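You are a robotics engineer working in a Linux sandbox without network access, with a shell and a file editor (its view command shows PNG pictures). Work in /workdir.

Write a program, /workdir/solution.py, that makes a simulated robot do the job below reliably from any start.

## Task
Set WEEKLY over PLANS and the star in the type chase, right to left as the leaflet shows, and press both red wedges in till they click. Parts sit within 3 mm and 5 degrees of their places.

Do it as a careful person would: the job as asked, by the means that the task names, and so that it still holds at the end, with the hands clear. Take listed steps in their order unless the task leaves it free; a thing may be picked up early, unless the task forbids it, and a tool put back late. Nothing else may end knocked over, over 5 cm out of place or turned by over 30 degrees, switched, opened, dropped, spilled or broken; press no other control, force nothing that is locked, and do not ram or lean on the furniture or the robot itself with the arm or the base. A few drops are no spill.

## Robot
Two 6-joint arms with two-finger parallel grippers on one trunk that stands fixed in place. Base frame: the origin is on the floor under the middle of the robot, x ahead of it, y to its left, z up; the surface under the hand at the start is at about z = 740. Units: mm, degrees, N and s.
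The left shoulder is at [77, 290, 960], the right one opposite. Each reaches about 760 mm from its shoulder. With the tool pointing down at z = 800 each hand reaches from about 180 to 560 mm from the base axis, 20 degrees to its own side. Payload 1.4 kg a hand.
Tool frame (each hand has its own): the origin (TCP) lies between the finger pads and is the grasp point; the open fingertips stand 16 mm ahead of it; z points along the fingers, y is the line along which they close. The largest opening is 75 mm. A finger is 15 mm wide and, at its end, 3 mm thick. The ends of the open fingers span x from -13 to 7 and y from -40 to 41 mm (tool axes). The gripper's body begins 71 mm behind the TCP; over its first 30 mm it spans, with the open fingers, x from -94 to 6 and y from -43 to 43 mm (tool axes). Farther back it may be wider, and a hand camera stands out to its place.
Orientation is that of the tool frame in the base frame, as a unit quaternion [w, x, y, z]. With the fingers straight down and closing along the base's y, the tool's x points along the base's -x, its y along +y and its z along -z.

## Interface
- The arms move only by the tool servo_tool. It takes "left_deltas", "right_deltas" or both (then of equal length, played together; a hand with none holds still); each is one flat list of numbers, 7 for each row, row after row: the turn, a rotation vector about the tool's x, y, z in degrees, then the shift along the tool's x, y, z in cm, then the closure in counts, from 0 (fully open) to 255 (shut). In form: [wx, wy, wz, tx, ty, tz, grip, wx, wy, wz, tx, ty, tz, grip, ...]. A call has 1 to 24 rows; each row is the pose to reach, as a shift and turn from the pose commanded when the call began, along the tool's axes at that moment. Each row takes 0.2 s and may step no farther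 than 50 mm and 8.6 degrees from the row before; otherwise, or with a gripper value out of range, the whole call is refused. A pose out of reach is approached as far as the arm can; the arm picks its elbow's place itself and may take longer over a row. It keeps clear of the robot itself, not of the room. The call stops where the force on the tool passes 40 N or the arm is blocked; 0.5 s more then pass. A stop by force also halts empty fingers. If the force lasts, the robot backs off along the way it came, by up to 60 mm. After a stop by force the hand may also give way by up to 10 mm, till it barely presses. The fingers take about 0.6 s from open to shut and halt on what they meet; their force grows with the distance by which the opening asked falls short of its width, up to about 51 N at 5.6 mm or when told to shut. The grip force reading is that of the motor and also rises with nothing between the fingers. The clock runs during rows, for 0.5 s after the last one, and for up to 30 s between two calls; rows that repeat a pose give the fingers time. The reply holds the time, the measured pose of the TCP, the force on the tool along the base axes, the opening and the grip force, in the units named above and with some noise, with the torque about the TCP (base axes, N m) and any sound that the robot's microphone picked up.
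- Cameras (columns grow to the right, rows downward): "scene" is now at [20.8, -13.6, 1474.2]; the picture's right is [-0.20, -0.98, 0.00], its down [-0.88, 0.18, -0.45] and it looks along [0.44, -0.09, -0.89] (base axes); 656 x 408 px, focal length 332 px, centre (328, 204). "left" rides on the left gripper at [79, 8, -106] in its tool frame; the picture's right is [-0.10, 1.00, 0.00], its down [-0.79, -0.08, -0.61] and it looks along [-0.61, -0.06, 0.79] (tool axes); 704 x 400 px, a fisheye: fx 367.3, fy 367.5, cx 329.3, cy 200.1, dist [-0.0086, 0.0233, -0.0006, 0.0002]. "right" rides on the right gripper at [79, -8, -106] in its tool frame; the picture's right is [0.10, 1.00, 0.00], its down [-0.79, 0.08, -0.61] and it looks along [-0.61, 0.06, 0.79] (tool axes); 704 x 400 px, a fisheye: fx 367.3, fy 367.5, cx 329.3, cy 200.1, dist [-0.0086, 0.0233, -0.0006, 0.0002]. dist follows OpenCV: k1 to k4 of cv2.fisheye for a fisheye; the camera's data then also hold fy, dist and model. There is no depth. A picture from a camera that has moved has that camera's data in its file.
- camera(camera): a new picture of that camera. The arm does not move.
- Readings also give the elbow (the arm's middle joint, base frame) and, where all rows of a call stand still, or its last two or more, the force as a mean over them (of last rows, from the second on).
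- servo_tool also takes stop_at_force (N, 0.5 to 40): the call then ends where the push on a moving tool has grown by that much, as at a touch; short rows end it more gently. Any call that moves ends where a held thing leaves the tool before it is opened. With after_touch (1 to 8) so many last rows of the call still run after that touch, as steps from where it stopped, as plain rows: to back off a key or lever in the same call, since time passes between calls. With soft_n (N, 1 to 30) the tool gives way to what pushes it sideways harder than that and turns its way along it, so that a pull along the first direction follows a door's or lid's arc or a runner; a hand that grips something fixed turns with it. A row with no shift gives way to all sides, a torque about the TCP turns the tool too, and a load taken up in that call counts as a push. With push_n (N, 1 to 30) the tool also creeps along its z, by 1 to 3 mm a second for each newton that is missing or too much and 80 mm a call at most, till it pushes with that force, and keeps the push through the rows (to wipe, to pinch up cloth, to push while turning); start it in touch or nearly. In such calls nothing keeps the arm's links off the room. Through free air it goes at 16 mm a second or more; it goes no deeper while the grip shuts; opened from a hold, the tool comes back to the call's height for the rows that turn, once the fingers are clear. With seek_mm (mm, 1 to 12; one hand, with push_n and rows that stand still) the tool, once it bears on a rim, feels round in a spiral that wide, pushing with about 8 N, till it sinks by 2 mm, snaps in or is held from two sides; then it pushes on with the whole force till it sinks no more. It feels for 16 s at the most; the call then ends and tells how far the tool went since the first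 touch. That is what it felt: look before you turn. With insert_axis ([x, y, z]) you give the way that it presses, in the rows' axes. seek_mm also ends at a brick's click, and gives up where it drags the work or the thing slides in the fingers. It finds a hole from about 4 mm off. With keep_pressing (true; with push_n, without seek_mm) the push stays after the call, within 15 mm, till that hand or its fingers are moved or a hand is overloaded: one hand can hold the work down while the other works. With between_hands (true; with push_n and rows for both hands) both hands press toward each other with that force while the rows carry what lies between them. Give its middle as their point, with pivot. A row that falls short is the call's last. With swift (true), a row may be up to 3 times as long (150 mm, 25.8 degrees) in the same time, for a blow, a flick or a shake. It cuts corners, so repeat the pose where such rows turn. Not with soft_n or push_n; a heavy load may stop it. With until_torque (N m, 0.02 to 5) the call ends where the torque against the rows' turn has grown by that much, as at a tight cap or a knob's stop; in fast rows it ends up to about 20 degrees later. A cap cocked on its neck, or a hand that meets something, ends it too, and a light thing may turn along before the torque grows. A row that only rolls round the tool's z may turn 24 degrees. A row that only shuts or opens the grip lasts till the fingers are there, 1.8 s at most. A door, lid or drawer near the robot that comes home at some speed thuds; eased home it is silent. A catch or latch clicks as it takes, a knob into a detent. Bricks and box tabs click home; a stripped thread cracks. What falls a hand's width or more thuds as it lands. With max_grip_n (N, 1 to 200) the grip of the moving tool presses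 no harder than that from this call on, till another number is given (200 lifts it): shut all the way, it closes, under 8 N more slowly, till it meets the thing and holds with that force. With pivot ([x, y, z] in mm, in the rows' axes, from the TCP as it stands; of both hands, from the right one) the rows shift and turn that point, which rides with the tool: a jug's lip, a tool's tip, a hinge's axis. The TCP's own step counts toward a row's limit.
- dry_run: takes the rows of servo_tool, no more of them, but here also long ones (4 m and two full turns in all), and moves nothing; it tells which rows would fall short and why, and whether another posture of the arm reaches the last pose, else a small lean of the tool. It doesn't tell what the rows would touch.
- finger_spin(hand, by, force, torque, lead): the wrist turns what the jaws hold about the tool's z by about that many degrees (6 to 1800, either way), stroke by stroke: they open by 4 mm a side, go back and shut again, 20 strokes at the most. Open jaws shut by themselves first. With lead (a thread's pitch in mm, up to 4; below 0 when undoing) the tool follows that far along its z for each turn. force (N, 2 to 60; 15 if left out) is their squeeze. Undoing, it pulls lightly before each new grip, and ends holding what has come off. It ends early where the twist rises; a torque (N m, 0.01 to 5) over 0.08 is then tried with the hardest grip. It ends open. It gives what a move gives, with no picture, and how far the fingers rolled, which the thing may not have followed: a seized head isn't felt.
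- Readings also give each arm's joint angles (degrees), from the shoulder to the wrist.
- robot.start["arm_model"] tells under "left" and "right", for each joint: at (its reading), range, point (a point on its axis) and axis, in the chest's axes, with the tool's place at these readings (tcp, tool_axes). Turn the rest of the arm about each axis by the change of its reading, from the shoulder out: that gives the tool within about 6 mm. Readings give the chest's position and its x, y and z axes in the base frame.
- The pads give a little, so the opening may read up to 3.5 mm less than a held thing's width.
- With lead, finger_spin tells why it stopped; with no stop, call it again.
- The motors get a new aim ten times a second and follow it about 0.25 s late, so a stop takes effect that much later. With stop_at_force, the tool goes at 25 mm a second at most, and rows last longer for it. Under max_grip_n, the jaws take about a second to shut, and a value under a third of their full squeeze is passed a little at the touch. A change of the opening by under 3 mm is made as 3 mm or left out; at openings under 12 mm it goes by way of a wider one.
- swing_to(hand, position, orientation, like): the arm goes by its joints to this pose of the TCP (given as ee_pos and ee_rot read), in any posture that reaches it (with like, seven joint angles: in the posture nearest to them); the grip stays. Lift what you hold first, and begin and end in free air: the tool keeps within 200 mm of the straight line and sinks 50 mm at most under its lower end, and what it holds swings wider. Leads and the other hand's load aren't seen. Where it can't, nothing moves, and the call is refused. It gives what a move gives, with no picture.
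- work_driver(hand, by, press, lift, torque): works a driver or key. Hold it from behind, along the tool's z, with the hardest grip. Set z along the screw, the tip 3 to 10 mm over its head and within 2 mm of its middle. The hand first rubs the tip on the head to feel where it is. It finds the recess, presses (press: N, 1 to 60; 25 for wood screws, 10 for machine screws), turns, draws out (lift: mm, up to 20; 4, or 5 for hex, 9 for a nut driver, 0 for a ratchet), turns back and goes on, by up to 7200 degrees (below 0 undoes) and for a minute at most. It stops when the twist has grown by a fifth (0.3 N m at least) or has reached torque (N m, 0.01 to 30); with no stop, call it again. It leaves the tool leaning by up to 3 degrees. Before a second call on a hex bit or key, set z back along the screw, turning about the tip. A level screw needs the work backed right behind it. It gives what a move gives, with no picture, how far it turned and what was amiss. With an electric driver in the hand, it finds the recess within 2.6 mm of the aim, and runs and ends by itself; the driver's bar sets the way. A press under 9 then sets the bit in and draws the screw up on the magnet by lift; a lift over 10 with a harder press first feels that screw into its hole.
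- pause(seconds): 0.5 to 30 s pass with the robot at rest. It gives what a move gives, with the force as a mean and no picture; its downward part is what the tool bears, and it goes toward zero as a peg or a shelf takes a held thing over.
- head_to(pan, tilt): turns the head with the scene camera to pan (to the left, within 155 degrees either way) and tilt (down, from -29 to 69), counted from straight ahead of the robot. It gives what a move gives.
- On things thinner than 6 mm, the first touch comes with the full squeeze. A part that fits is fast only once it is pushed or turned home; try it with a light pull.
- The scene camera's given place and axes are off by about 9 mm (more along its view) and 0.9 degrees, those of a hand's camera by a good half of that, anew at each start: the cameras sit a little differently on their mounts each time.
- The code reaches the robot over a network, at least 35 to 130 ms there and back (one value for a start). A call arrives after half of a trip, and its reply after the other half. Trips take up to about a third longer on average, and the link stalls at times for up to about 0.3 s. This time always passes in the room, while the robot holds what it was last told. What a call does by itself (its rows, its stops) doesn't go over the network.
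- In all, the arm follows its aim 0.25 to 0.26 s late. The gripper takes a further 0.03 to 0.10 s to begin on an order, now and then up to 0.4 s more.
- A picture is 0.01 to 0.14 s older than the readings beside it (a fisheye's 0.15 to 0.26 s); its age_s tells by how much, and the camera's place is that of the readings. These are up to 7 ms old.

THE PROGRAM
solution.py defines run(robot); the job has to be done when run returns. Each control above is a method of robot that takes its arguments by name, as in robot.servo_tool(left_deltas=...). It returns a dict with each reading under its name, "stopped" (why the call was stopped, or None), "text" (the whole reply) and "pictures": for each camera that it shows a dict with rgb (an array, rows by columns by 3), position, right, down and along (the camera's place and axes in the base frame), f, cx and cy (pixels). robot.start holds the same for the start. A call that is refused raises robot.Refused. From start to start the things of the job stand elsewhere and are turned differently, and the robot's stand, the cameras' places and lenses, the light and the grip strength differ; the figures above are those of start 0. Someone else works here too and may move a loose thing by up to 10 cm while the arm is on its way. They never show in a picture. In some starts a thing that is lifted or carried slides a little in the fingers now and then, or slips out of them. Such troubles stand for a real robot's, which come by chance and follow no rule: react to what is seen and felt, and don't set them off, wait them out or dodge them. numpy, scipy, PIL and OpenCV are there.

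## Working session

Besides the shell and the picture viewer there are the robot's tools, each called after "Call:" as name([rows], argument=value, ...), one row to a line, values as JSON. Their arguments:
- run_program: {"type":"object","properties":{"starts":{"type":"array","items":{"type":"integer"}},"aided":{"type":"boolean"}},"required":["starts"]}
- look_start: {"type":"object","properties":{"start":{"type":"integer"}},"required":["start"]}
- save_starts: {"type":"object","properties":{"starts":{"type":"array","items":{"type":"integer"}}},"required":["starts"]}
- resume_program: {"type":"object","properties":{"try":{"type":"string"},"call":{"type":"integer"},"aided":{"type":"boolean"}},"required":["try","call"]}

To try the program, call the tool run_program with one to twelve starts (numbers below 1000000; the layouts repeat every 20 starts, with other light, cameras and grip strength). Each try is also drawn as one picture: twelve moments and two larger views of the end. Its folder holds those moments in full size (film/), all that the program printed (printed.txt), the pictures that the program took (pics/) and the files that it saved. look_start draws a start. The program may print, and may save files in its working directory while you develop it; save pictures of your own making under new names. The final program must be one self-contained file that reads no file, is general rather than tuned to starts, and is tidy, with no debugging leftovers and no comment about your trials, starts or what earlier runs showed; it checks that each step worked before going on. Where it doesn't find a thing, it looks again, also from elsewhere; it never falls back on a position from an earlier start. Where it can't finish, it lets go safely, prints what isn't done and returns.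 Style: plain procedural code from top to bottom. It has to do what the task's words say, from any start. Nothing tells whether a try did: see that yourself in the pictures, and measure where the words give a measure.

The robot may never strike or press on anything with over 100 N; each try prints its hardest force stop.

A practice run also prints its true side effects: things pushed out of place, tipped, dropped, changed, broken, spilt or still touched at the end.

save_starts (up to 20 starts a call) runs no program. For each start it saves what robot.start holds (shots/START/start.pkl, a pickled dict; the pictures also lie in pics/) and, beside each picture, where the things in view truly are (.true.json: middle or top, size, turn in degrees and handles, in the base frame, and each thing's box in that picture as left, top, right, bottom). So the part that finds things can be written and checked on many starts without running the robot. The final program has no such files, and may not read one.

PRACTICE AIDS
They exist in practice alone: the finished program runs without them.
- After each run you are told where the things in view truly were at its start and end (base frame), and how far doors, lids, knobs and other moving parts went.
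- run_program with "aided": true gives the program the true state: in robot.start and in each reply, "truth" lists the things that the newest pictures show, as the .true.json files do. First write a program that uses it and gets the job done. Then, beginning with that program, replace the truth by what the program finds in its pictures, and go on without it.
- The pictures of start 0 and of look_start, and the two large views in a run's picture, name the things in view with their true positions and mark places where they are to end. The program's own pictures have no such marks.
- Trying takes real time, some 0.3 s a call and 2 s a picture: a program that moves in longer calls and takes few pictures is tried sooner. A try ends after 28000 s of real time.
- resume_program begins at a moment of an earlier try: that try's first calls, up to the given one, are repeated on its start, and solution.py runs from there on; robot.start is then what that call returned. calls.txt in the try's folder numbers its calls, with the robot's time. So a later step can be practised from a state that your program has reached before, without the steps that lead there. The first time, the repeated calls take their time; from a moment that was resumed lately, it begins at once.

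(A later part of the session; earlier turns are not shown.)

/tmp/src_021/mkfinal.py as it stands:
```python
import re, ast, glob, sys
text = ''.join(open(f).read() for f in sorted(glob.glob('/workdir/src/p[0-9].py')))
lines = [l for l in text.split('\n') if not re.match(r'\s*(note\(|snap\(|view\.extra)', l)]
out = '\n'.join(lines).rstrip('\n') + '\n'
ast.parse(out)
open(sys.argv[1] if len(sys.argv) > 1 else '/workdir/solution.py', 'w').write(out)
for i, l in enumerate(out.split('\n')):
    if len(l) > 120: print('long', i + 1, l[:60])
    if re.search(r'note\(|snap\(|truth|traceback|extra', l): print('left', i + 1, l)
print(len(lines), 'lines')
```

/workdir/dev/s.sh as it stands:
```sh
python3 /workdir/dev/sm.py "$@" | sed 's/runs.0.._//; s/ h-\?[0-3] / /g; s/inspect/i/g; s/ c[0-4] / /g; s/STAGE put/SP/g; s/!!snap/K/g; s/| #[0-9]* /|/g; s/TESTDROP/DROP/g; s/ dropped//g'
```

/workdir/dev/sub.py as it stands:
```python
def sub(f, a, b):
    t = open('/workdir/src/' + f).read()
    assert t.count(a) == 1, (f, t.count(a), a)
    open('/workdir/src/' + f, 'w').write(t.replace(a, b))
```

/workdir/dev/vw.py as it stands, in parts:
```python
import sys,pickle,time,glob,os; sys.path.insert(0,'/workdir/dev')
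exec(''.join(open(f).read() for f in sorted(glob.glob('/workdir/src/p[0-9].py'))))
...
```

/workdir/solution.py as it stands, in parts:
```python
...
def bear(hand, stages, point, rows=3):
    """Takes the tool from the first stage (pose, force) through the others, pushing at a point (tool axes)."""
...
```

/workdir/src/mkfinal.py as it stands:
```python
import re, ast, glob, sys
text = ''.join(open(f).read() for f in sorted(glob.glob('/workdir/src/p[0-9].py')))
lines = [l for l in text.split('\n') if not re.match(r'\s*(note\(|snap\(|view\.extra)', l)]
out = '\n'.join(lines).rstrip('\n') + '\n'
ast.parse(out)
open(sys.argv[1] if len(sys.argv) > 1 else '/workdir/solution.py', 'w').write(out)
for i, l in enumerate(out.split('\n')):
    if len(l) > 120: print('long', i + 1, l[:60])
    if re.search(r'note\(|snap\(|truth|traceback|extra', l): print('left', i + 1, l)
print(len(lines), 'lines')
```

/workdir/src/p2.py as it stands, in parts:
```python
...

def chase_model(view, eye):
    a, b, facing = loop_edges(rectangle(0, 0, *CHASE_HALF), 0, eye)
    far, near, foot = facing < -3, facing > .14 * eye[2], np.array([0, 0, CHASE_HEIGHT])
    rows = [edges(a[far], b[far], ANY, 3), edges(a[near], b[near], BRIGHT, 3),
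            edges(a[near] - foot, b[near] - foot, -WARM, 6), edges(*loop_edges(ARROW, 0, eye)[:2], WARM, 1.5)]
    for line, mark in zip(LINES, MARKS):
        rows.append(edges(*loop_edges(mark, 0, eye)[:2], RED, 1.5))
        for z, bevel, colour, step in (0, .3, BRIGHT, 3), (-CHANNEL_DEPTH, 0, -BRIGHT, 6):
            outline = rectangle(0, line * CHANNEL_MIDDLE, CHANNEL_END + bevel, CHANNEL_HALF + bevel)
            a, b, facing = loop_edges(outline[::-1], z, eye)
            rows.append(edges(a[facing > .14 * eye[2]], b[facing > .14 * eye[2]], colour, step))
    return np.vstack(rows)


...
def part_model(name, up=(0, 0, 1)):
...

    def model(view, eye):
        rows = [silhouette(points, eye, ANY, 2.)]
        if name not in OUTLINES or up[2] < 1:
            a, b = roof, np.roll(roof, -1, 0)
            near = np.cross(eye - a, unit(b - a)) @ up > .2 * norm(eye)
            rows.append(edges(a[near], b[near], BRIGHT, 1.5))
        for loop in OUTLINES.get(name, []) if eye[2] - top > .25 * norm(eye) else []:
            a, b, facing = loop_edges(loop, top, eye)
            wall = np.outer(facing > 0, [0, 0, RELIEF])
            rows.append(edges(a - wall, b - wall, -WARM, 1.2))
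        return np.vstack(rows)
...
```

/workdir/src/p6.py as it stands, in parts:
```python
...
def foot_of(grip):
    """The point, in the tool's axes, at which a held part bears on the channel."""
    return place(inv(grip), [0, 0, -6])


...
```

```bash
cd /workdir; cat src/p6.py
```

```text
# ---------------------------------------------------------------- taking a part and putting it down

def holding(hand, name, grip):
    width = S.arms[hand].width
    return width > 13 if name == ASKEW else -3.5 < width - size_between(name, grip) < 2


def relax(hand):
    """Takes the push off the hand."""
    glide(hand, [tool(hand)])


def withdraw(hand):
    here = tool(hand)
    glide(hand, [raised(here, 16), raised(here, max(ABOVE, CLEAR - here[2, 3]))], 8, hold=3)


def let_go(hand, opening):
    relax(hand)
    open_to(hand, opening, 3)
    withdraw(hand)


def sight_again(view, part, expected):
    """The part as this view shows it, if it is still about where it was expected."""
    view = without(view, known_near(expected[:3, 3]))
    if part.name == ASKEW:
        floor = expected[2, 3] - half_size(ASKEW)[2]
        poses = [rest_on(view, ASKEW, shift(*point - expected[:3, 3]) @ expected, floor) for point, _ in blobs(view)]
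        return min((m for m in poses if apart(m, expected) < 20), key=lambda m: apart(m, expected), default=None)
    if part.name != WEDGE and upright(expected):
        found = read_letter(view, expected[:3, 3])
        if found and found.name == 'N' and found.pose[:2, 0] @ expected[:2, 0] < 0:
            found.pose = found.pose @ turn(2, 180)
    else:
        found = best(fit_part(view, part.name, shift(x, y, 0) @ expected)
                     for x, y in itertools.product((0, -3, 3, -6, 6), repeat=2))
    if found and found.name == part.name and found.share > .2:
        found = fit_part(view, part.name, found.pose, (1, 1, 5, 4, 4, 2.5), (3, 2, 2))
        change = twist(inv(expected) @ found.pose)
        note('sight', found.share, change, truth_of(part.name, found.pose))
        if norm(change[:3]) < 12 and norm(change[3:]) < 12:
            return found.pose


def close_on(hand, goal, size, opening):
    """Lowers the open fingers round a thing of that size and shuts them, unless they meet something on the way."""
    S.arms[hand].grip = grip_count(opening)
    glide(hand, [raised(goal, 17)])
    settle(hand, raised(goal, 17), (1.5, 2, (opening - size) / 8, 3))
    if glide(hand, [goal], 6):
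        settle(hand, goal, (1.2, 1.5, 1.3, 1.5), 3)
    note('down', twist(inv(goal) @ tool(hand)))
    if S.arms[hand].lost or norm((tool(hand) - goal)[:3, 3]) > 4.5:
        return False
    open_to(hand, 0, 3)
    return True


def pick(move):
    """Takes the part as planned; where it is not as it was seen, notes what is there instead."""
    hand, part, grip, arm = move.hand, move.part, move.grip, S.arms[move.hand]
    size = size_between(part.name, grip)
    arm.grip = grip_count(size + 24)
    go(hand, raised(move.pose @ grip, ABOVE))
    view = look(hand)
    m = sight_again(view, part, move.pose)
    forget(part)
    take_stock(view)
    S.trail = move.pose[:2, 3]
    if m is None:
        note('not there')
        return False
    S.parts = [other for other in S.parts if apart(other.pose, m) > 14]
    cost, opening = opening_for(m @ grip, size, obstacles())
    if cost > move.cost + 8 or strain(hand, m @ grip) == np.inf:
        part.pose = m
        S.parts.append(part)
        note('crowded', cost)
        return False
    if not close_on(hand, m @ grip, size, opening):
        let_go(hand, opening)
        return False
    miss = twist(inv(m @ grip) @ tool(hand))
    move.grip = grip @ shift(miss[3], 0, miss[5]) @ turn(1, miss[1])
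    note('grip', arm.width, miss)
    if not holding(hand, part.name, grip):
        let_go(hand, max(opening, arm.width + 8))
        return False
    arm.stopped_at = None
    return True


def carry(hand, name, grip, goal):
    """Takes the held part to the goal; returns whether it is still held as it was."""
    arm = S.arms[hand]
    go(hand, goal @ grip)
    if holding(hand, name, grip):
        return True
    S.trail = (tool(hand) if arm.stopped_at is None else arm.stopped_at)[:2, 3]
    note('dropped', arm.width, S.trail, truth_of(name, tool(hand)))
    if arm.width > 5:
        put_down_anywhere(hand, name)
    else:
        survey_chase()
    return False


def grip_seen(view, name, grip):
    """The grip on an upright part as the view shows it; the part may have slid in the fingers."""
    held = view.tool @ inv(grip)
    if name == WEDGE:  # all that shows of it is where the red ends
        red = np.clip(colour_ratios(cv2.GaussianBlur(view.rgb, (0, 0), .7))[1], .3, .9)
        red = SimpleNamespace(**{**vars(view), 'light': np.dstack([red] * 3)})
        fits = [fit([red], shift(*view.tool[:3, 0] * x) @ held, lambda _, eye: silhouette(solid(WEDGE), eye, BRIGHT),
                    (.2, .5, .2, 2, .5, .2), (5, 3, 2, 2)) for x in (0, -3, 3, -6, 6, -9, 9)]
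    else:
        fits = [fit_part(view, name, held, (.3, 1.5, .3, .8, .3, .8), (3, 2, 2), axes=view.tool)]
        fits += [fit_part(view, name, view.tool @ pose([0, pitch, 0, x, 0, z]) @ inv(grip), (.3, 4, .3, 2, .3, 2),
                          (4, 3, 2, 2), axes=view.tool)
                 for pitch, x, z in itertools.product((-10, 0, 10), (-3, 0, 3), (-2, 2, 6))]
    slides = [twist(inv(held) @ f.pose) for f in fits]  # a part does not slide upward, and seldom turns
    found = fits[np.argmax([f.share - .07 * max(0, v[5]) - .015 * abs(v[1]) - .01 * abs(v[3])
                            for f, v in zip(fits, slides)])]
    note('inhand', fits[0].share, twist(inv(held) @ fits[0].pose), found.share, twist(inv(held) @ found.pose), truth_of(name, held))
    return inv(found.pose) @ view.tool if found.share > .25 else grip


def expect(name, m):
    """Notes a part that should now lie about there, unless a view has already shown what it is."""
    near = [part for part in S.parts if apart(part.pose, m) < 22]
    if all(part.name == BLANK for part in near):
        S.parts = [part for part in S.parts if apart(part.pose, m) >= 22]
        S.parts.append(SimpleNamespace(name=name, pose=near[0].pose if near else m, sure=False, share=1, score=0,
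                                       distance=1e3))
    S.trail = m[:2, 3]


def lay_down(hand, name, goal, rest, opening):
    """Lowers the tool to the goal and lets go, unless something is in the way there."""
    glide(hand, [raised(goal, 8)])
    glide(hand, [raised(goal, -3.5)], 4)
    note('put', twist(inv(goal) @ tool(hand)))
    if tool(hand)[2, 3] > goal[2, 3] + 11:
        expect(BLANK, rest)
        return False
    let_go(hand, opening)
    take_stock(look(hand))
    expect(name, rest)
    return True


def put_down_anywhere(hand, name):
    """Puts down what the hand holds, however it is held, at a free spot."""
    for _ in range(3):
        rise(hand)
        here, boxes = tool(hand), obstacles()
        options = [(shift(x, y, z + 26) @ turn(2, yaw) @ shift(*-here[:3, 3]) @ here, shift(x, y, z + 12))
                   for x, y, z in free_spots() for yaw in range(0, 360, 30)]
        costs = [handling(hand, goal, 26, boxes) + apart(goal, here) / 200 for goal, _ in options]
        if min(costs, default=np.inf) < np.inf:
            goal, rest = options[int(np.argmin(costs))]
            go(hand, raised(goal, ABOVE + 12))
            if lay_down(hand, name, goal, rest, min(75, S.arms[hand].width + 18)):
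                return
    raise RuntimeError('there is no room to put a part down')


def put_down(move):
    hand, name = move.hand, move.part.name
    if carry(hand, name, move.grip, raised(move.let_go, ABOVE + 12)):
        if not lay_down(hand, name, move.let_go @ move.grip, move.rest, size_between(name, move.grip) + 14):
            put_down_anywhere(hand, name)


# ---------------------------------------------------------------- setting a part

def follow_chase(view, held=()):
    """Brings the chase's pose up to date with a view from close by."""
    fits = [fit_chase(view, S.chase @ shift(x, y, 0), (.3, .3, 1.5, 4, 4, 1.5), (6, 4, 3, 2), held)
            for x, y in ((0, 0), (-4, -3), (-4, 3), (4, -3), (4, 3))]
    found = max(fits, key=lambda f: f.points)
    note('chase', found.support, found.points, twist(inv(S.chase) @ found.pose))
    if found.support < .46 or found.points < 45:
        return False
    S.chase = found.pose
    view.extra = getattr(view, 'extra', []) + [('chase', S.chase)]
    return True


def view_chase(hand, name=None, grip=None, roll=0, middle=(0, 0, 0)):
    """A wide view of the chase, past what the hand holds; the chase is looked for if it is not where it was."""
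    for attempt in range(3):
        goal = viewpoint(hand, place(S.chase, middle), 240, roll, 12 - 12 * attempt)
        if goal is not None:
            go(hand, goal)
            view = look(hand)
            if name:
                view.hidden = hidden_by(view, [(name, view.tool @ inv(grip))])
            if follow_chase(view):
                return view
            found = search_chase(view, S.chase[:2, 3], 130)
            if found:
                S.chase = found.pose
                return view
        spot_chase()
    raise RuntimeError('the chase was lost from sight')


def hand_at_work():
    return min(SIDE, key=lambda hand: S.arms[hand].parked)


def survey_chase():
    """After a mishap, takes a fresh look at the chase and at what lies loose on it."""
    hand = hand_at_work()
    S.arms[hand].grip, S.mishap = 0, True
    take_stock(view_chase(hand))


def place_in_line(name, line, index):
    """Where the part is to go in the chase's frame: against the letter before it; a wedge in the middle of its gap."""
    behind = 0
    if index:
        before, m = S.set[line, index - 1]
        behind = min(0, m[0, 3] - slot(before, line, index - 1)[0, 3])
    return shift(behind / 2 if name == WEDGE else behind, 0, 0) @ slot(name, line, index)


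def lower_in(hand, name, grip, target, side):
    """Dips one edge of the held part into the channel, lays it against the wall and rights it, pushing down.

    Returns the last stage (pose, force) if the part is then down on the channel's floor.
    """
    half = half_size(name)

    def stage(across, height, tilt, against=0, down=0, yaw=0, gap=-.5 if name == WEDGE else 7):
        edge = target @ shift(-gap, side * (half[1] + across), CHANNEL_DEPTH - half[2] + height) @ turn(2, yaw)
        return (edge @ turn(0, -side * tilt) @ shift(0, -side * half[1], half[2]) @ grip,
                target[:3, :3] @ [0, side * against, -down])

    def offset():
        return (inv(target) @ tool(hand) @ inv(grip))[:3, 3]

    above, beside = (stage(-4, height, 9, gap=7)[0] for height in (19, 5))  # well clear of the letter before it
    over, dipped, seated = stage(-4, 4, 9), stage(-4, -3, 9, 0, 3.5), stage(0, -10, 0, 0, 5)
    glide(hand, [above])
    settle(hand, above, (2, 2.5, 2.5, 2.5), 2)
    if not glide(hand, [beside], 5) or tool(hand)[2, 3] > beside[2, 3] + 5:
        note('blocked', twist(inv(beside) @ tool(hand)))
        return None
    if name == WEDGE:
        glide(hand, [over[0]], 3)
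    settle(hand, over[0], (.7, 1.8, 1.5, 2.5), 3)
    note('over', twist(inv(over[0]) @ tool(hand)))
    if not bear(hand, [over, dipped], foot_of(grip), 4) or offset()[2] > 16:
        return None
    on_rim = offset()[2]
    note('dip', twist(inv(target) @ tool(hand) @ inv(grip)), S.reply[hand + '_ft_force'])
    laying = [dipped, stage(0, -3.5, 9, 6.5, 2.2), stage(0, -5, 5, 6, 3), stage(0, -10, 1, 3, 5)]
    rocking = [seated] + [stage(0, -10, 0, against, 6, yaw)
                          for against, yaw in ((1, 2.5), (1, -2.5), (-2, -2.5), (-2, 2.5))]
    for stages, depth in (laying, 2.5), (rocking, 4.5):
        moved = bear(hand, stages + [seated], foot_of(grip))
        note('home' if stages is laying else 'wiggled', twist(inv(target) @ tool(hand) @ inv(grip)), on_rim - offset()[2], S.reply[hand + '_ft_force'])
        if not moved or abs(offset()[1]) > 5:
            return None
        if offset()[2] < max(depth, on_rim - 6.5):
            return seated


def foot_of(grip):
    """The point, in the tool's axes, at which a held part bears on the channel."""
    return place(inv(grip), [0, 0, -6])


def press_home(hand, grip, last):
    """Presses the held wedge down, harder and harder, till it clicks, and lets go of it without pulling."""
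    locked, down = S.locked, -S.chase[:3, 2]
    for _ in range(3):
        for force in 12, 17, 22, 27, 32, 36:
            stage = last[0], down * force
            moved, last = bear(hand, [last, stage], foot_of(grip)), stage
            note('press', force, twist(inv(last[0]) @ tool(hand)), S.reply[hand + '_ft_force'])
            if S.locked > locked or not moved:
                break
        if S.locked <= locked:
            return False
        stage = last[0], down * 5
        _, last = bear(hand, [last, stage], foot_of(grip)), stage
        open_to(hand, 40, 3)
        note('opened', twist(inv(last[0]) @ tool(hand)), S.reply[hand + '_ft_force'])
        if S.locked > locked:
            withdraw(hand)
            return True
        open_to(hand, 0, 3)
    return False


def set_in(move, line, index):
    """Sets the held part in its place; returns whether it was let go there."""
    hand, name, grip, side = move.hand, move.part.name, move.grip, None
    for attempt in range(4):
        if attempt:
            view = view_chase(hand, name, grip)
            if index and not confirm(view, line, index - 1, name, grip):
                break
        if not carry(hand, name, grip, raised(S.chase @ shift(-4, 0, 0) @ place_in_line(name, line, index), ABOVE)):
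            return False
        view = look(hand)
        grip = grip_seen(view, name, grip)
        view.extra = [(name, view.tool @ inv(grip))]
        if not follow_chase(view, [(name, view.tool @ inv(grip))]) and not attempt:
            continue
        target = S.chase @ place_in_line(name, line, index)
        if strain(hand, target @ grip) + crowding(target @ grip, 24, obstacles()) == np.inf:
            note('bad grip', twist(grip))
            break
        side = min((line, -line), key=lambda s: strain(hand, target @ turn(0, -s * 9) @ grip) + 3 * (s == side))
        last = lower_in(hand, name, grip, target, side)
        S.trail = target[:2, 3]
        if last and name != WEDGE:
            home = S.chase @ slot(name, line, index) @ grip
            bear(hand, [last] + [(home, S.chase[:3, :3] @ [push, 0, -1.5]) for push in (3, 6)], foot_of(grip))
            note('slide', twist(inv(home @ inv(grip)) @ tool(hand) @ inv(grip)), S.reply[hand + '_ft_force'])
            let_go(hand, 40)
            return True
        if last and press_home(hand, grip, last):
            return True
        relax(hand)
        withdraw(hand)
    S.failures.append((hand, S.chase @ slot(name, line, index) @ move.grip))
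    put_down_anywhere(hand, name)
    survey_chase()
    return False


def seen_in_place(view, name, line, index):
    """The part's pose in the chase's frame, if the view shows it down in its channel and near its place."""
    home = slot(name, line, index)
    others = [(other, S.chase @ m) for key, (other, m) in S.set.items() if key != (line, index)]
    covers = [(other, m) for other, m in others
              if norm(m[:3, 3] - view.camera[:3, 3]) < norm((S.chase @ home)[:3, 3] - view.camera[:3, 3])]
    seated = best(fit_part(view, name, S.chase @ shift(x, 0, 0) @ home, (1, 1, 1, 3, .5, .6), (4, 3, 2, 2), covers,
                           S.chase) for x in (2, 0, -2, -5))
    free = best(fit_part(view, name, shift(0, 0, z) @ seated.pose, (5, 5, 5, 3, 3, 3), (5, 3, 2, 2), covers, S.chase)
                for z in (0, 4, 9))
    note('RESULT', name, seated.share, twist(inv(S.chase @ home) @ seated.pose), free.share, twist(inv(S.chase @ home) @ free.pose), truth_in_chase(name, home))
    view.extra = getattr(view, 'extra', []) + [(name, seated.pose)]
    off, m = twist(inv(S.chase @ home) @ free.pose), inv(S.chase) @ seated.pose
    askew = name != WEDGE and free.share > seated.share + .15 and (norm(off[:3]) > 8 or norm(off[4:]) > 5)
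    if seated.share > .28 and not askew and m[0, 3] > home[0, 3] - (4 if name == WEDGE else 2.8 if index == 5 else 7):
        return m


def confirm(view, line, index, *held):
    """Checks a part that has been set, if need be in a second view; one that is amiss counts as loose again."""
    name = S.set[line, index][0]
    m = seen_in_place(view, name, line, index)
    if m is None:
        view = view_chase(view.hand, *held, roll=45, middle=slot(name, line, index)[:3, 3] * .8)
        m = seen_in_place(view, name, line, index)
    if m is None:
        del S.set[line, index]
        S.trail, S.mishap = (S.chase @ slot(name, line, index))[:2, 3], True
        take_stock(view)
    else:
        S.set[line, index] = name, m
    return m is not None


# ---------------------------------------------------------------- the job

def bring_into_reach():
    """Where a place is too near the robot, slides the empty chase a little way along the table by its middle bar."""
    if reach_cost(S.chase) < 4.5:
        return
    goals = [shift(*turn(2, way)[:3, 0] * distance) @ S.chase for way in range(0, 360, 45) for distance in (24, 34)]
    goal = min([S.chase] + goals, key=lambda m: reach_cost(m) + ground_cost(m) + apart(m, S.chase) / 30)
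    grips = [shift(0, 0, 9) @ turn(2, yaw) @ DOWN for yaw in (0, 180)]
    hand, grip = min(itertools.product(SIDE, grips), key=lambda way: strain(way[0], S.chase @ way[1]))
    for _ in range(3):
        view_chase(hand)
        way = (goal - S.chase)[:3, 3] * [1, 1, 0]
        note('slide chase', way, reach_cost(S.chase))
        if not 9 < norm(way) < 42 or strain(hand, S.chase @ grip) == np.inf:
            return
        S.arms[hand].grip = grip_count(46)
        go(hand, raised(S.chase @ grip, ABOVE))
        follow_chase(look(hand))
        if close_on(hand, S.chase @ grip, 30, 46) and 23 < S.arms[hand].width < 30:
            start = tool(hand)
            last = start, np.zeros(3)
            for force in np.arange(0, 16, 1.5):
                stage = shift(*way) @ start, unit(way) * force
                moved, last = bear(hand, [last, stage], (0, 0, 12), 4), stage
                note('drag', force, twist(inv(start) @ tool(hand)), S.reply[hand + '_ft_force'])
                if not moved or apart(start, tool(hand)) > norm(way) - 5:
                    break
            S.chase = shift(*(tool(hand) - start)[:2, 3], 0) @ S.chase
        let_go(hand, 46)
    view_chase(hand)


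def loose(name):
    return [part for part in S.parts if part.name == name]


def all_found():
    names = [name for name, _, _ in PLACES]
    return all(len(loose(name)) >= names.count(name) for name in names)


def strays():
    """The loose parts that lie on the chase or askew, those toward the open ends of the lines first."""
    parts = [part for part in S.parts
             if part.name == ASKEW or off_chase(part.pose[:3, 3]) < 4 and (part.sure or S.mishap)]
    return sorted(parts, key=lambda part: (inv(S.chase) @ part.pose)[0, 3])


def next_parts(name):
    """The parts to go on with: strays, or else the loose parts of that name whose poses are known."""
    return strays() or [part for part in loose(name) if part.sure]


def find(name):
    """Looks for the part in ever wider circles round where it was last; returns whether there is one to go on with."""
    centre = (400, 0) if S.trail is None else S.trail
    for radius in (0, 1e3) if S.trail is None else (0, 70, 160, 1e3):
        if radius:
            survey(lambda: loose(name) or strays(), centre, radius)
        blanks = loose(BLANK) if name != WEDGE and (radius > 70 or S.trail is None) else []
        blanks = sorted(blanks, key=lambda part: norm(part.pose[:2, 3] - centre) * (S.trail is not None) - part.score)
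        for part in loose(name) + [part for part in blanks if norm(part.pose[:2, 3] - centre) < (radius or 1e3)]:
            if not next_parts(name) and any(part is other for other in S.parts):
                inspect(part, name)
        if next_parts(name):
            return True
    return False


def advance(name, line, index):
    """Makes one move toward having a part in its place."""
    if not (find(name) or find(name)):
        raise RuntimeError(f'the {name} is not to be found')
    if strays():
        survey_chase()
    parts = next_parts(name)
    if not parts:
        return
    in_the_way = bool(strays()) and not (len(parts) == 1 and parts[0].name == name and parts[0].sure)
    move = removal(parts[0]) if in_the_way else plan(parts, S.chase @ slot(name, line, index))
    if move is None:
        note('no move', name, len(parts))
        S.trail = parts[0].pose[:2, 3]
        S.parts = [other for other in S.parts if all(apart(other.pose, part.pose) > 60 for part in parts)]
        return
    note('=====', name, move.part.name * in_the_way, move.hand, move.cost, twist(move.pose), 'lean', np.degrees(np.arccos(-(move.pose @ move.grip)[2, 2])), None if move.rest is None else twist(move.let_go))
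    if not pick(move):
        S.failures.append((move.hand, move.pose @ move.grip))
    elif in_the_way:
        put_down_anywhere(move.hand, BLANK)
    elif move.rest is not None:
        put_down(move)
    elif set_in(move, line, index):
        S.set[line, index] = name, slot(name, line, index)
        if name != WEDGE:
            view = look(move.hand)
            confirm(view if follow_chase(view) else view_chase(move.hand), line, index)


def open_places():
    return [(name, line, index) for name, line, index in PLACES if (line, index) not in S.set]


def check_line(line):
    """Checks a line's letters once more; from one that is amiss on, they have to be set anew."""
    view = view_chase(hand_at_work())
    for index in range(len(LINES[line])):
        if not confirm(view, line, index):
            S.set = {key: value for key, value in S.set.items() if key[0] != line or key[1] < index}
            survey_chase()
            return


def set_all():
    """Fills the places in their order: the letters of both lines, then the wedges."""
    moves = []
    while open_places():
        name, line, index = current = open_places()[0]
        if name == WEDGE and moves[-1:] != [current]:
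            check_line(line)
        moves.append(current)
        if moves.count(current) > 24:
            raise RuntimeError(f'the {name} of {LINES[line]} could not be set')
        snap(name.replace('*', 'star') + str(line * 10 + line * index)) if moves.count(current) == 1 else 0
        if open_places()[0] == current:
            advance(name, line, index)
        if (line, index) in S.set:
            S.trail, S.failures, S.mishap = None, [], False
            S.parts = [part for part in S.parts if part.name != BLANK or part.share > .36]


def clear_hands():
    """Puts down whatever a hand still holds and takes both hands away."""
    for hand, arm in S.arms.items():
        try:
            if arm.grip == grip_count(0) and arm.width > 5:
                put_down_anywhere(hand, BLANK)
            park(hand)
        except (RuntimeError, S.robot.Refused) as error:
            print(f'The {hand} hand could not be cleared: {error}.')


def run(robot):
    try:
        start_up(robot)
        survey(all_found)
        bring_into_reach()
        set_all()
        view = view_chase(hand_at_work())
        for _, line, index in PLACES:
            confirm(view, line, index)
    except Exception as error:
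        note('GAVE UP', traceback.format_exc())
        print(f'Stopped: {error}.')
    clear_hands()
    for name, line, _ in open_places():
        print(f'Not done: the {name} of {LINES[line]} is not seen in its place.')
    if S.locked < len(LINES):
        print(f'Not done: {S.locked} of the {len(LINES)} wedges are locked.')
    elif not open_places():
        print('Both lines are set and locked.')
```

```bash
cd /workdir; sh dev/s.sh runs/025_start* 2>&1 | cut -c1-700; sed -n 30,45p src/p2.py; cat src/dbg.py | head -60
```

```text
start23 s s s s s s s s s |WL DROP s s s s s s s s s s s s s s s s s s s s i i i |WL c33 SP i i i |WL c12 SP |WL |EL h4 wiggled s |ER |KR c8 SP |KR DROP s s |KL |LR |YL DROP s s s s i i i |YL c13 SP |YL |PL |LL c10 |AR c8 STAGE DROP s |AR |NL |SL c7 |*L i i |wedgeL c5 K i i |wedgeL K !!"left hand out of reach, approached as far as the 
start46 s s s s s s s s s |WL c7 SP |WL |EL blocked |ER c8 SP |ER |KR DROP s s s s i i i |KR c14 SP |KR |LR c9 SP |LR DROP |LR blocked DROP |LA cright put |LR c10 STAGE DROP s |LR c10 SP |LR |YL c11 SP |YL |PL i i i |LR c13 SP |LL |AR c9 SP |AL |NL |SR |*L i |wedgeL K i |wedgeL K
start47 s s s s s s s s s s s s s s s |WL |ER c8 SP |ER |EL c8 SP |ER |KR c8 SP |KR DROP s |KR |LR |YL c8 STAGE DROP s |YL c8 SP |YR |PL |LR c9 STAGE DROP s s s s s s i i i |LR c13 SP |LR |AR c9 SP |AR |NL i i i |SR c29 SP i i i |SR c14 SP |SR |*L c8 SP |*R DROP |*A cright put s s s s s i i i |*L c14 SP |*L c8 SP |*R i |wedgeL K i |wedgeL K
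start49 s s s s s s |WL c8 STAGE DROP |WR |ER DROP |ER |EL c8 SP |ER |KR |LR DROP |LR |YL |PL DROP s |PL s s s |LR |AR |NL |SR |*L c9 SP |*L i |wedgeL K i i |wedgeL K
start50 s s s s s s s s s s |WL not s |WL |EL DROP |ER s |EL DROP s s s s s i i i |EL c13 STAGE s s s s s i i i |EL c17 SP |EL DROP s s s s i i i i i i |EA cleft not s s s s s s i i i s s s s s s s s s s s s s s s s s i i i |EL c13 SP |EL |KR |LR |YL c8 crowded |YL c11 |PL DROP s |PL |LR |AR |NL |SR c8 SP |SR |*L i i i |wedgeL c36 SP i i i |wedgeL c15 SP i i i |wedgeL c15 SP i |wedgeL K i i |wedgeL K
start58 s s s s s s s s s s s s s s s s s s |WL c8 SP |WR |ER i i i |EL c51 SP i i i |EL c13 STAGE DROP s |EL c8 SP |ER |KR c7 |LR |YL c9 SP |YR DROP |YL c8 SP |YR DROP |YA cright put s s s s i i i |YR c13 SP |YR DROP s |YR |PL |LR down[3.9, -2.2, 3.1] s |LR c7 |AR |NL |SR not |SR |*R down[-2.8, 4.4, -3.9] s |*R c6 i |wedgeL c9 SP i |wedgeR K i |wedgeR h12 blocked blocked K !!"right hand out of reach, approached as far as the
start63 s s s s s s s s |WL DROP |WL not s s |WL !!"left hand out of reach, approached as far as the  h5 |ER DROP |EL DROP |EL DROP |ER c9 SP |ER blocked blocked blocked blocked put |EA cleft put |EL |ER |KR c7 SP |KR |LR |YL |PL |LL c11 |AR c8 SP |AR |NL |SL c6 |*L c9 bad put |*A cleft not |*R i |wedgeL c5 K !!"left hand out of reach, approached as far as the  i |wedgeL K !!"left hand out of reach, approached as far as the 
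start77 s s s s s s s s s |WL c10 STAGE DROP s s s s s i i i |WR c15 STAGE DROP s s s |WA cright not s s s s i i i |WL c15 SP |WR |ER c11 SP |ER DROP |ER |EL c10 SP |ER |KR |LR |YL |PL c9 SP |PR |LR c11 SP |LR DROP |LA cright put s s |LR not s |LR c6 not s s s s i i i |LR c24 SP |LR crowded |LR c9 SP |LR |AR c11 SP |AR |NL c11 STAGE down[-4.1, 0.8, -1.8] s |NL c15 SP |NR |SR |*L i i |wedgeL K i i |wedgeR !!stopped in row 5 (right hand): the arm was blocked !!stopped in row 5 (right hand): the arm was blocked !!stopped in row 5 (right hand): the arm was blocked !!stopped in row 5 (right hand): the arm was blocked put i |wedgeR K
         '-.2,-10.3 3.5,-9.8 6.6,-7.9 7.7,-4.7 4.2,-3.9 2.5,-6.4 -.2,-6.9 -2.8,-6.5 -3.7,-4.8 -3.3,-2.5 -1.1,-2.1 '
         '4.9,-.1 6.8,2.3 6.8,5.3 5.9,8.1 3.2,9.9 -.2,10.2 -3.9,9.9 -6.5,8.1 -7.3,5',
    '*': '0,10.4 -2.9,2.9 -11,2.5 -4.7,-2.5 -6.8,-10.4 0,-5.9 6.8,-10.4 4.7,-2.5 11,2.5 2.9,2.9',
    'M': '-11.9,-10 -7.5,-10 -7.5,6.6 -2,-10 2,-10 7.5,6.6 7.5,-10 11.9,-10 11.9,10 5.1,10 0,-4.4 -5.1,10 -11.9,10',
    'R': '5,-10 9.4,-10 9.4,10 -2.1,10 -5.7,9.2 -8.1,7 -8.5,3.7 -7.6,.4 -4.5,-2 -9.4,-10 -4.4,-10 0,-2.6 5,-2.6 | '
         '5,6.6 5,1.1 -1.7,1.1 -3.5,2.2 -3.9,3.8 -3.4,5.5 -1.7,6.6',
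    'T': '-2.3,-10 2.3,-10 2.3,6.5 8.9,6.5 8.9,10 -8.9,10 -8.9,6.5 -2.3,6.5'}
OUTLINES = {name: [np.array([point.split(',') for point in loop.split()], float) for loop in text.split('|')]
            for name, text in FACES.items()}
TAPER = np.array([2.9, .6, 7.6])  # of the wedge's foot: by how much it narrows along x and y, and its height
CORNERS = np.array(list(itertools.product((-1, 1), repeat=3)))
# The right hand's fingers as its camera sees them (tool axes, y from each finger's inner face).
FINGER_CHAINS = [
    (-1, [(2.7, -25.1, -67.3), (4.6, -23.8, -49.3), (5.5, -7.4, -11.8), (5.1, -2.6, 16.8), (3.6, .15, 17.5),
          (-10, .64, 12), (-41.6, -1.06, -24.5)]),
    (-1, [(5.8, 9.1, -63.7), (5.5, 31.6, -63.5)]),
import pickle, traceback
np.set_printoptions(precision=1, suppress=True, linewidth=200)
NOTES, PICS, SNAPS = [], [], True
def note(*a):
    NOTES.append('%6.1f #%d p%d ' % (S.reply['time_s'], Logged.calls, len(PICS)) + ' '.join('%.2f' % x if isinstance(x, (float, np.floating)) else str(x) for x in a))
class Logged:
    calls = 0
    def __init__(self, robot): self.r, self.start, self.Refused = robot, robot.start, robot.Refused
    def __getattr__(self, name):
        def f(**kw):
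            r = getattr(self.r, name)(**kw); Logged.calls += 1
            odd = [l for l in r['text'].split('\n') if not l.startswith(('left_', 'right_', 'time_s', 'chest', 'head', 'left joints', 'right joints', 'truth', 'stops so far'))]
            if name != 'camera' and hasattr(S, 'reply') and (r['stopped'] or odd): note('!!', name, r['stopped'], str(odd)[:200])
            if 'truth' in r and r['truth']: S.truth = r['truth']
            return r
        return f
_make_view = make_view
def pack(v):
    return dict(lens={k: x for k, x in v.lens.items() if k != 'rgb'}, jpg=cv2.imencode('.png', v.lens['rgb'])[1], camera=v.camera,
        **{k: getattr(v, k) for k in ('hand', 'q', 'tool', 'width', 'extra') if hasattr(v, k)})
def make_view(picture, camera):
    if len(PICS) > 2: PICS[-3] = pack(PICS[-3])
    v = _make_view(picture, camera); PICS.append(v); return v
def dump():
    open('notes.txt', 'w').write('\n'.join(NOTES) + '\n')
    for a in S.arms.values(): a.open_view = SimpleNamespace(**{k: x for k, x in vars(getattr(a, 'open_view', a)).items() if k not in ('rgb', 'light')})
    pickle.dump(dict(views=[v if isinstance(v, dict) else pack(v) for v in PICS], arms={h: vars(a) for h, a in S.arms.items()}), open('views.pkl', 'wb'))

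def tname(t):
    n = t['name'].replace('letter ', '').replace(' type block', '').replace('locking ', '')
    return '*' if n == 'star' else n.upper() if len(n) == 1 else n
def tpose(t): return shift(*t['centre']) @ turn(2, t['yaw'])
def truth_of(name, m):
    T = [t for t in getattr(S, 'truth', []) if tname(t) == name]
    if not T: return ''
    t = min(T, key=lambda t: norm(m[:3, 3] - t['centre']))
    return 'T[%s tilt %s]' % (twist(inv(m) @ tpose(t))[2:], t['tilt'])
def truth_in_chase(name, home):
    C = [t for t in getattr(S, 'truth', []) if tname(t) == 'type chase']
    return truth_of(name, raised(tpose(C[0]), 10) @ home) if C else ''
_run = run
def run(robot):
    try: _run(Logged(robot))
    finally: dump()

def snap(tag):
    st = {k: v for k, v in vars(S).items() if k not in ('robot', 'reply', 'arms')}
    st['arms'] = {}
    if not SNAPS: return
    for h, a in S.arms.items():
        b = SimpleNamespace(**vars(a))
        if hasattr(a, 'open_view'):
            o = a.open_view
            b.open_view = SimpleNamespace(lens={k: x for k, x in o.lens.items() if k != 'rgb'}, hidden=o.hidden, room=o.room.astype(np.float16), camera=o.camera, hand=h)
        st['arms'][h] = b
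    import gzip
    pickle.dump(st, gzip.open('snap_%s_%d.pkl.gz' % (tag, Logged.calls), 'wb', 1))
def unsnap(robot, path):
    import gzip
    vars(S).update(pickle.load(gzip.open(path)))
```

```bash
cd /workdir; cp -r src /tmp/src_025; cat dev/sub.py; python3 - <<'E'
import sys; sys.path.insert(0,'/workdir/dev')
from sub import sub
sub('/workdir/src/p6.py', """        stage = last[0], down * 5
        _, last = bear(hand, [last, stage], foot_of(grip)), stage
""", """        eased = last[0], down * 5
        bear(hand, [last, eased], foot_of(grip))
        last = eased
""")
E
python3 src/mkfinal.py; python3 - <<'E'
import ast, collections
src=open('/workdir/solution.py').read(); t=ast.parse(src)
# unused module-level names and unused locals
names=collections.Counter(n.id for n in ast.walk(t) if isinstance(n,ast.Name) and isinstance(n.ctx,ast.Load))
for n in t.body:
    if isinstance(n,ast.FunctionDef) and not names[n.name]: print('unused fn',n.name)
    if isinstance(n,ast.Assign):
        for x in ast.walk(n):
            if isinstance(x,ast.Name) and isinstance(x.ctx,ast.Store) and not names[x.id]: print('unused const',x.id)
    if isinstance(n,(ast.Import,ast.ImportFrom)):
        for a in n.names:
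            if not names[a.asname or a.name]: print('unused import',a.name)
for f in ast.walk(t):
    if isinstance(f,ast.FunctionDef):
        st={x.id for x in ast.walk(f) if isinstance(x,ast.Name) and isinstance(x.ctx,ast.Store)}|{a.arg for a in f.args.args}
        ld={x.id for x in ast.walk(f) if isinstance(x,ast.Name) and isinstance(x.ctx,ast.Load)}
        u=st-ld-{'_'}
        if u: print(f.name,u)
import builtins
top={n.name for n in t.body if isinstance(n,ast.FunctionDef)}|{x.id for n in t.body if isinstance(n,ast.Assign) for x in ast.walk(n) if isinstance(x,ast.Name) and isinstance(x.ctx,ast.Store)}|{a.asname or a.name for n in t.body if isinstance(n,(ast.Import,ast.ImportFrom)) for a in n.names}|set(dir(builtins))
for f in t.body:
    if isinstance(f,ast.FunctionDef):
        st={x.id for x in ast.walk(f) if isinstance(x,ast.Name) and isinstance(x.ctx,ast.Store)}|{x.arg for x in ast.walk(f) if isinstance(x,ast.arg)}|{x.name for x in ast.walk(f) if isinstance(x,(ast.FunctionDef,ast.ExceptHandler))}
        ld={x.id for x in ast.walk(f) if isinstance(x,ast.Name) and isinstance(x.ctx,ast.Load)}
        if ld-st-top: print('undefined',f.name,ld-st-top)
attrs=collections.Counter(x.attr for x in ast.walk(t) if isinstance(x,ast.Attribute) and isinstance(x.ctx,ast.Load))
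print({x.attr for x in ast.walk(t) if isinstance(x,ast.Attribute) and isinstance(x.ctx,ast.Store) and not attrs[x.attr]})
E
grep -n '#' solution.py | grep -v '^[0-9]*:# ---' | cut -c1-170
```

```text
def sub(f, a, b):
    t = open('/workdir/src/' + f).read()
    assert t.count(a) == 1, (f, t.count(a), a)
    open('/workdir/src/' + f, 'w').write(t.replace(a, b))
1906 lines
unused fn run
chase_model {'view'}
model {'view'}
set()
17:S = SimpleNamespace()  # the robot and all that is known about the room; filled in by start_up
71:PLAY = np.array([-.38, -.08, 0, -.1, -.15, -.1])  # a link trails its motor by this share of the motor's own lag
72:# Balls that cover the hand (tool x, y, z, radius) and the box that covers the robot's own front.
148:FRICTION = np.array([.34, 1.4, .8, .72, .72, .72])  # how far a joint trails its command
150:STIFFNESS = np.array([1400, 1400, 1400, 175, 175, 175])  # N mm for each degree that a joint is off its command
291:        for chosen in list(itertools.product((0, 1), repeat=6))[1:]:  # each joint that moves brings its own scatter
313:CELL = 4  # of the map of the table, whose rows run along x
316:CHASE_HALF, CHASE_HEIGHT = (89.1, 52), 20  # its frame: the middle of its top, x against the arrow
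320:BLANK = 'blank'  # a block whose face is not uppermost
321:ASKEW = 'askew'  # a part that rests in no known way
326:RELIEF = 2  # how far a letter's face stands above its wood
327:# The letters' faces as they are seen from above, that is mirrored; a bar parts an outline from its hole.
348:TAPER = np.array([2.9, .6, 7.6])  # of the wedge's foot: by how much it narrows along x and y, and its height
350:# The right hand's fingers as its camera sees them (tool axes, y from each finger's inner face).
442:    view.room = cv2.distanceTransform(np.pad(1 - view.hidden[1:-1, 1:-1], 1), cv2.DIST_L2, 3)  # to the nearest of those
650:CLEAR = 815  # the TCP's height when it travels over the work
755:    middle = np.array([0, 20, 5, -25, 0, 0.])  # about here the TCP is read where it truly is
835:    if apart(by_left, S.chase) < 22 and by_left[:3, 0] @ S.chase[:3, 0] > .999:  # one frame for both arms
927:TURNS = [turn(2, yaw) @ side for side in SIDES_UP for yaw in (0, 90, 180, 270)]  # all the ways a box can rest
1132:    if unit(eye)[2] < .2:  # then only what stands out beyond the wood shows
1201:# Points on the hand: tool x, y, z, and by which share of the opening they move along y.
1208:ABOVE = 38  # from this height a grip or a setting is aimed
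1209:DETOUR = 7  # what it costs to put a part down on the way
1503:    if name == WEDGE:  # all that shows of it is where the red ends
1513:    slides = [twist(inv(held) @ f.pose) for f in fits]  # a part does not slide upward, and seldom turns
1632:    above, beside = (stage(-4, height, 9, gap=7)[0] for height in (19, 5))  # well clear of the letter before itTraceback (most recent call last):
  File "<stdin>", line 3, in <module>
  File "/workdir/dev/sub.py", line 2, in sub
    t = open('/workdir/src/' + f).read()
        ~~~~^^^^^^^^^^^^^^^^^^^^^
FileNotFoundError: [Errno 2] No such file or directory: '/workdir/src//workdir/src/p6.py'
```

```bash
cd /workdir; python3 - <<'E'
import sys; sys.path.insert(0,'/workdir/dev')
from sub import sub
sub('p6.py', """        stage = last[0], down * 5
        _, last = bear(hand, [last, stage], foot_of(grip)), stage
""", """        eased = last[0], down * 5
        bear(hand, [last, eased], foot_of(grip))
        last = eased
""")
sub('p6.py', """            moved, last = bear(hand, [last, stage], foot_of(grip)), stage
""", """            moved = bear(hand, [last, stage], foot_of(grip))
            last = stage
""")
sub('p6.py', """                moved, last = bear(hand, [last, stage], (0, 0, 12), 4), stage
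""", """                moved = bear(hand, [last, stage], (0, 0, 12), 4)
                last = stage
""")
sub('p2.py', "def chase_model(view, eye):", "def chase_model(_, eye):")
sub('p2.py', """    def model(view, eye):
        rows = [silhouette""", """    def model(_, eye):
        rows = [silhouette""")
E
python3 src/mkfinal.py; cp solution.py /tmp/final_a.py; grep -n "note\|snap(\|extra\|truth\|open(" solution.py
```

```text
1909 lines
1456:    """Takes the part as planned; where it is not as it was seen, notes what is there instead."""
```

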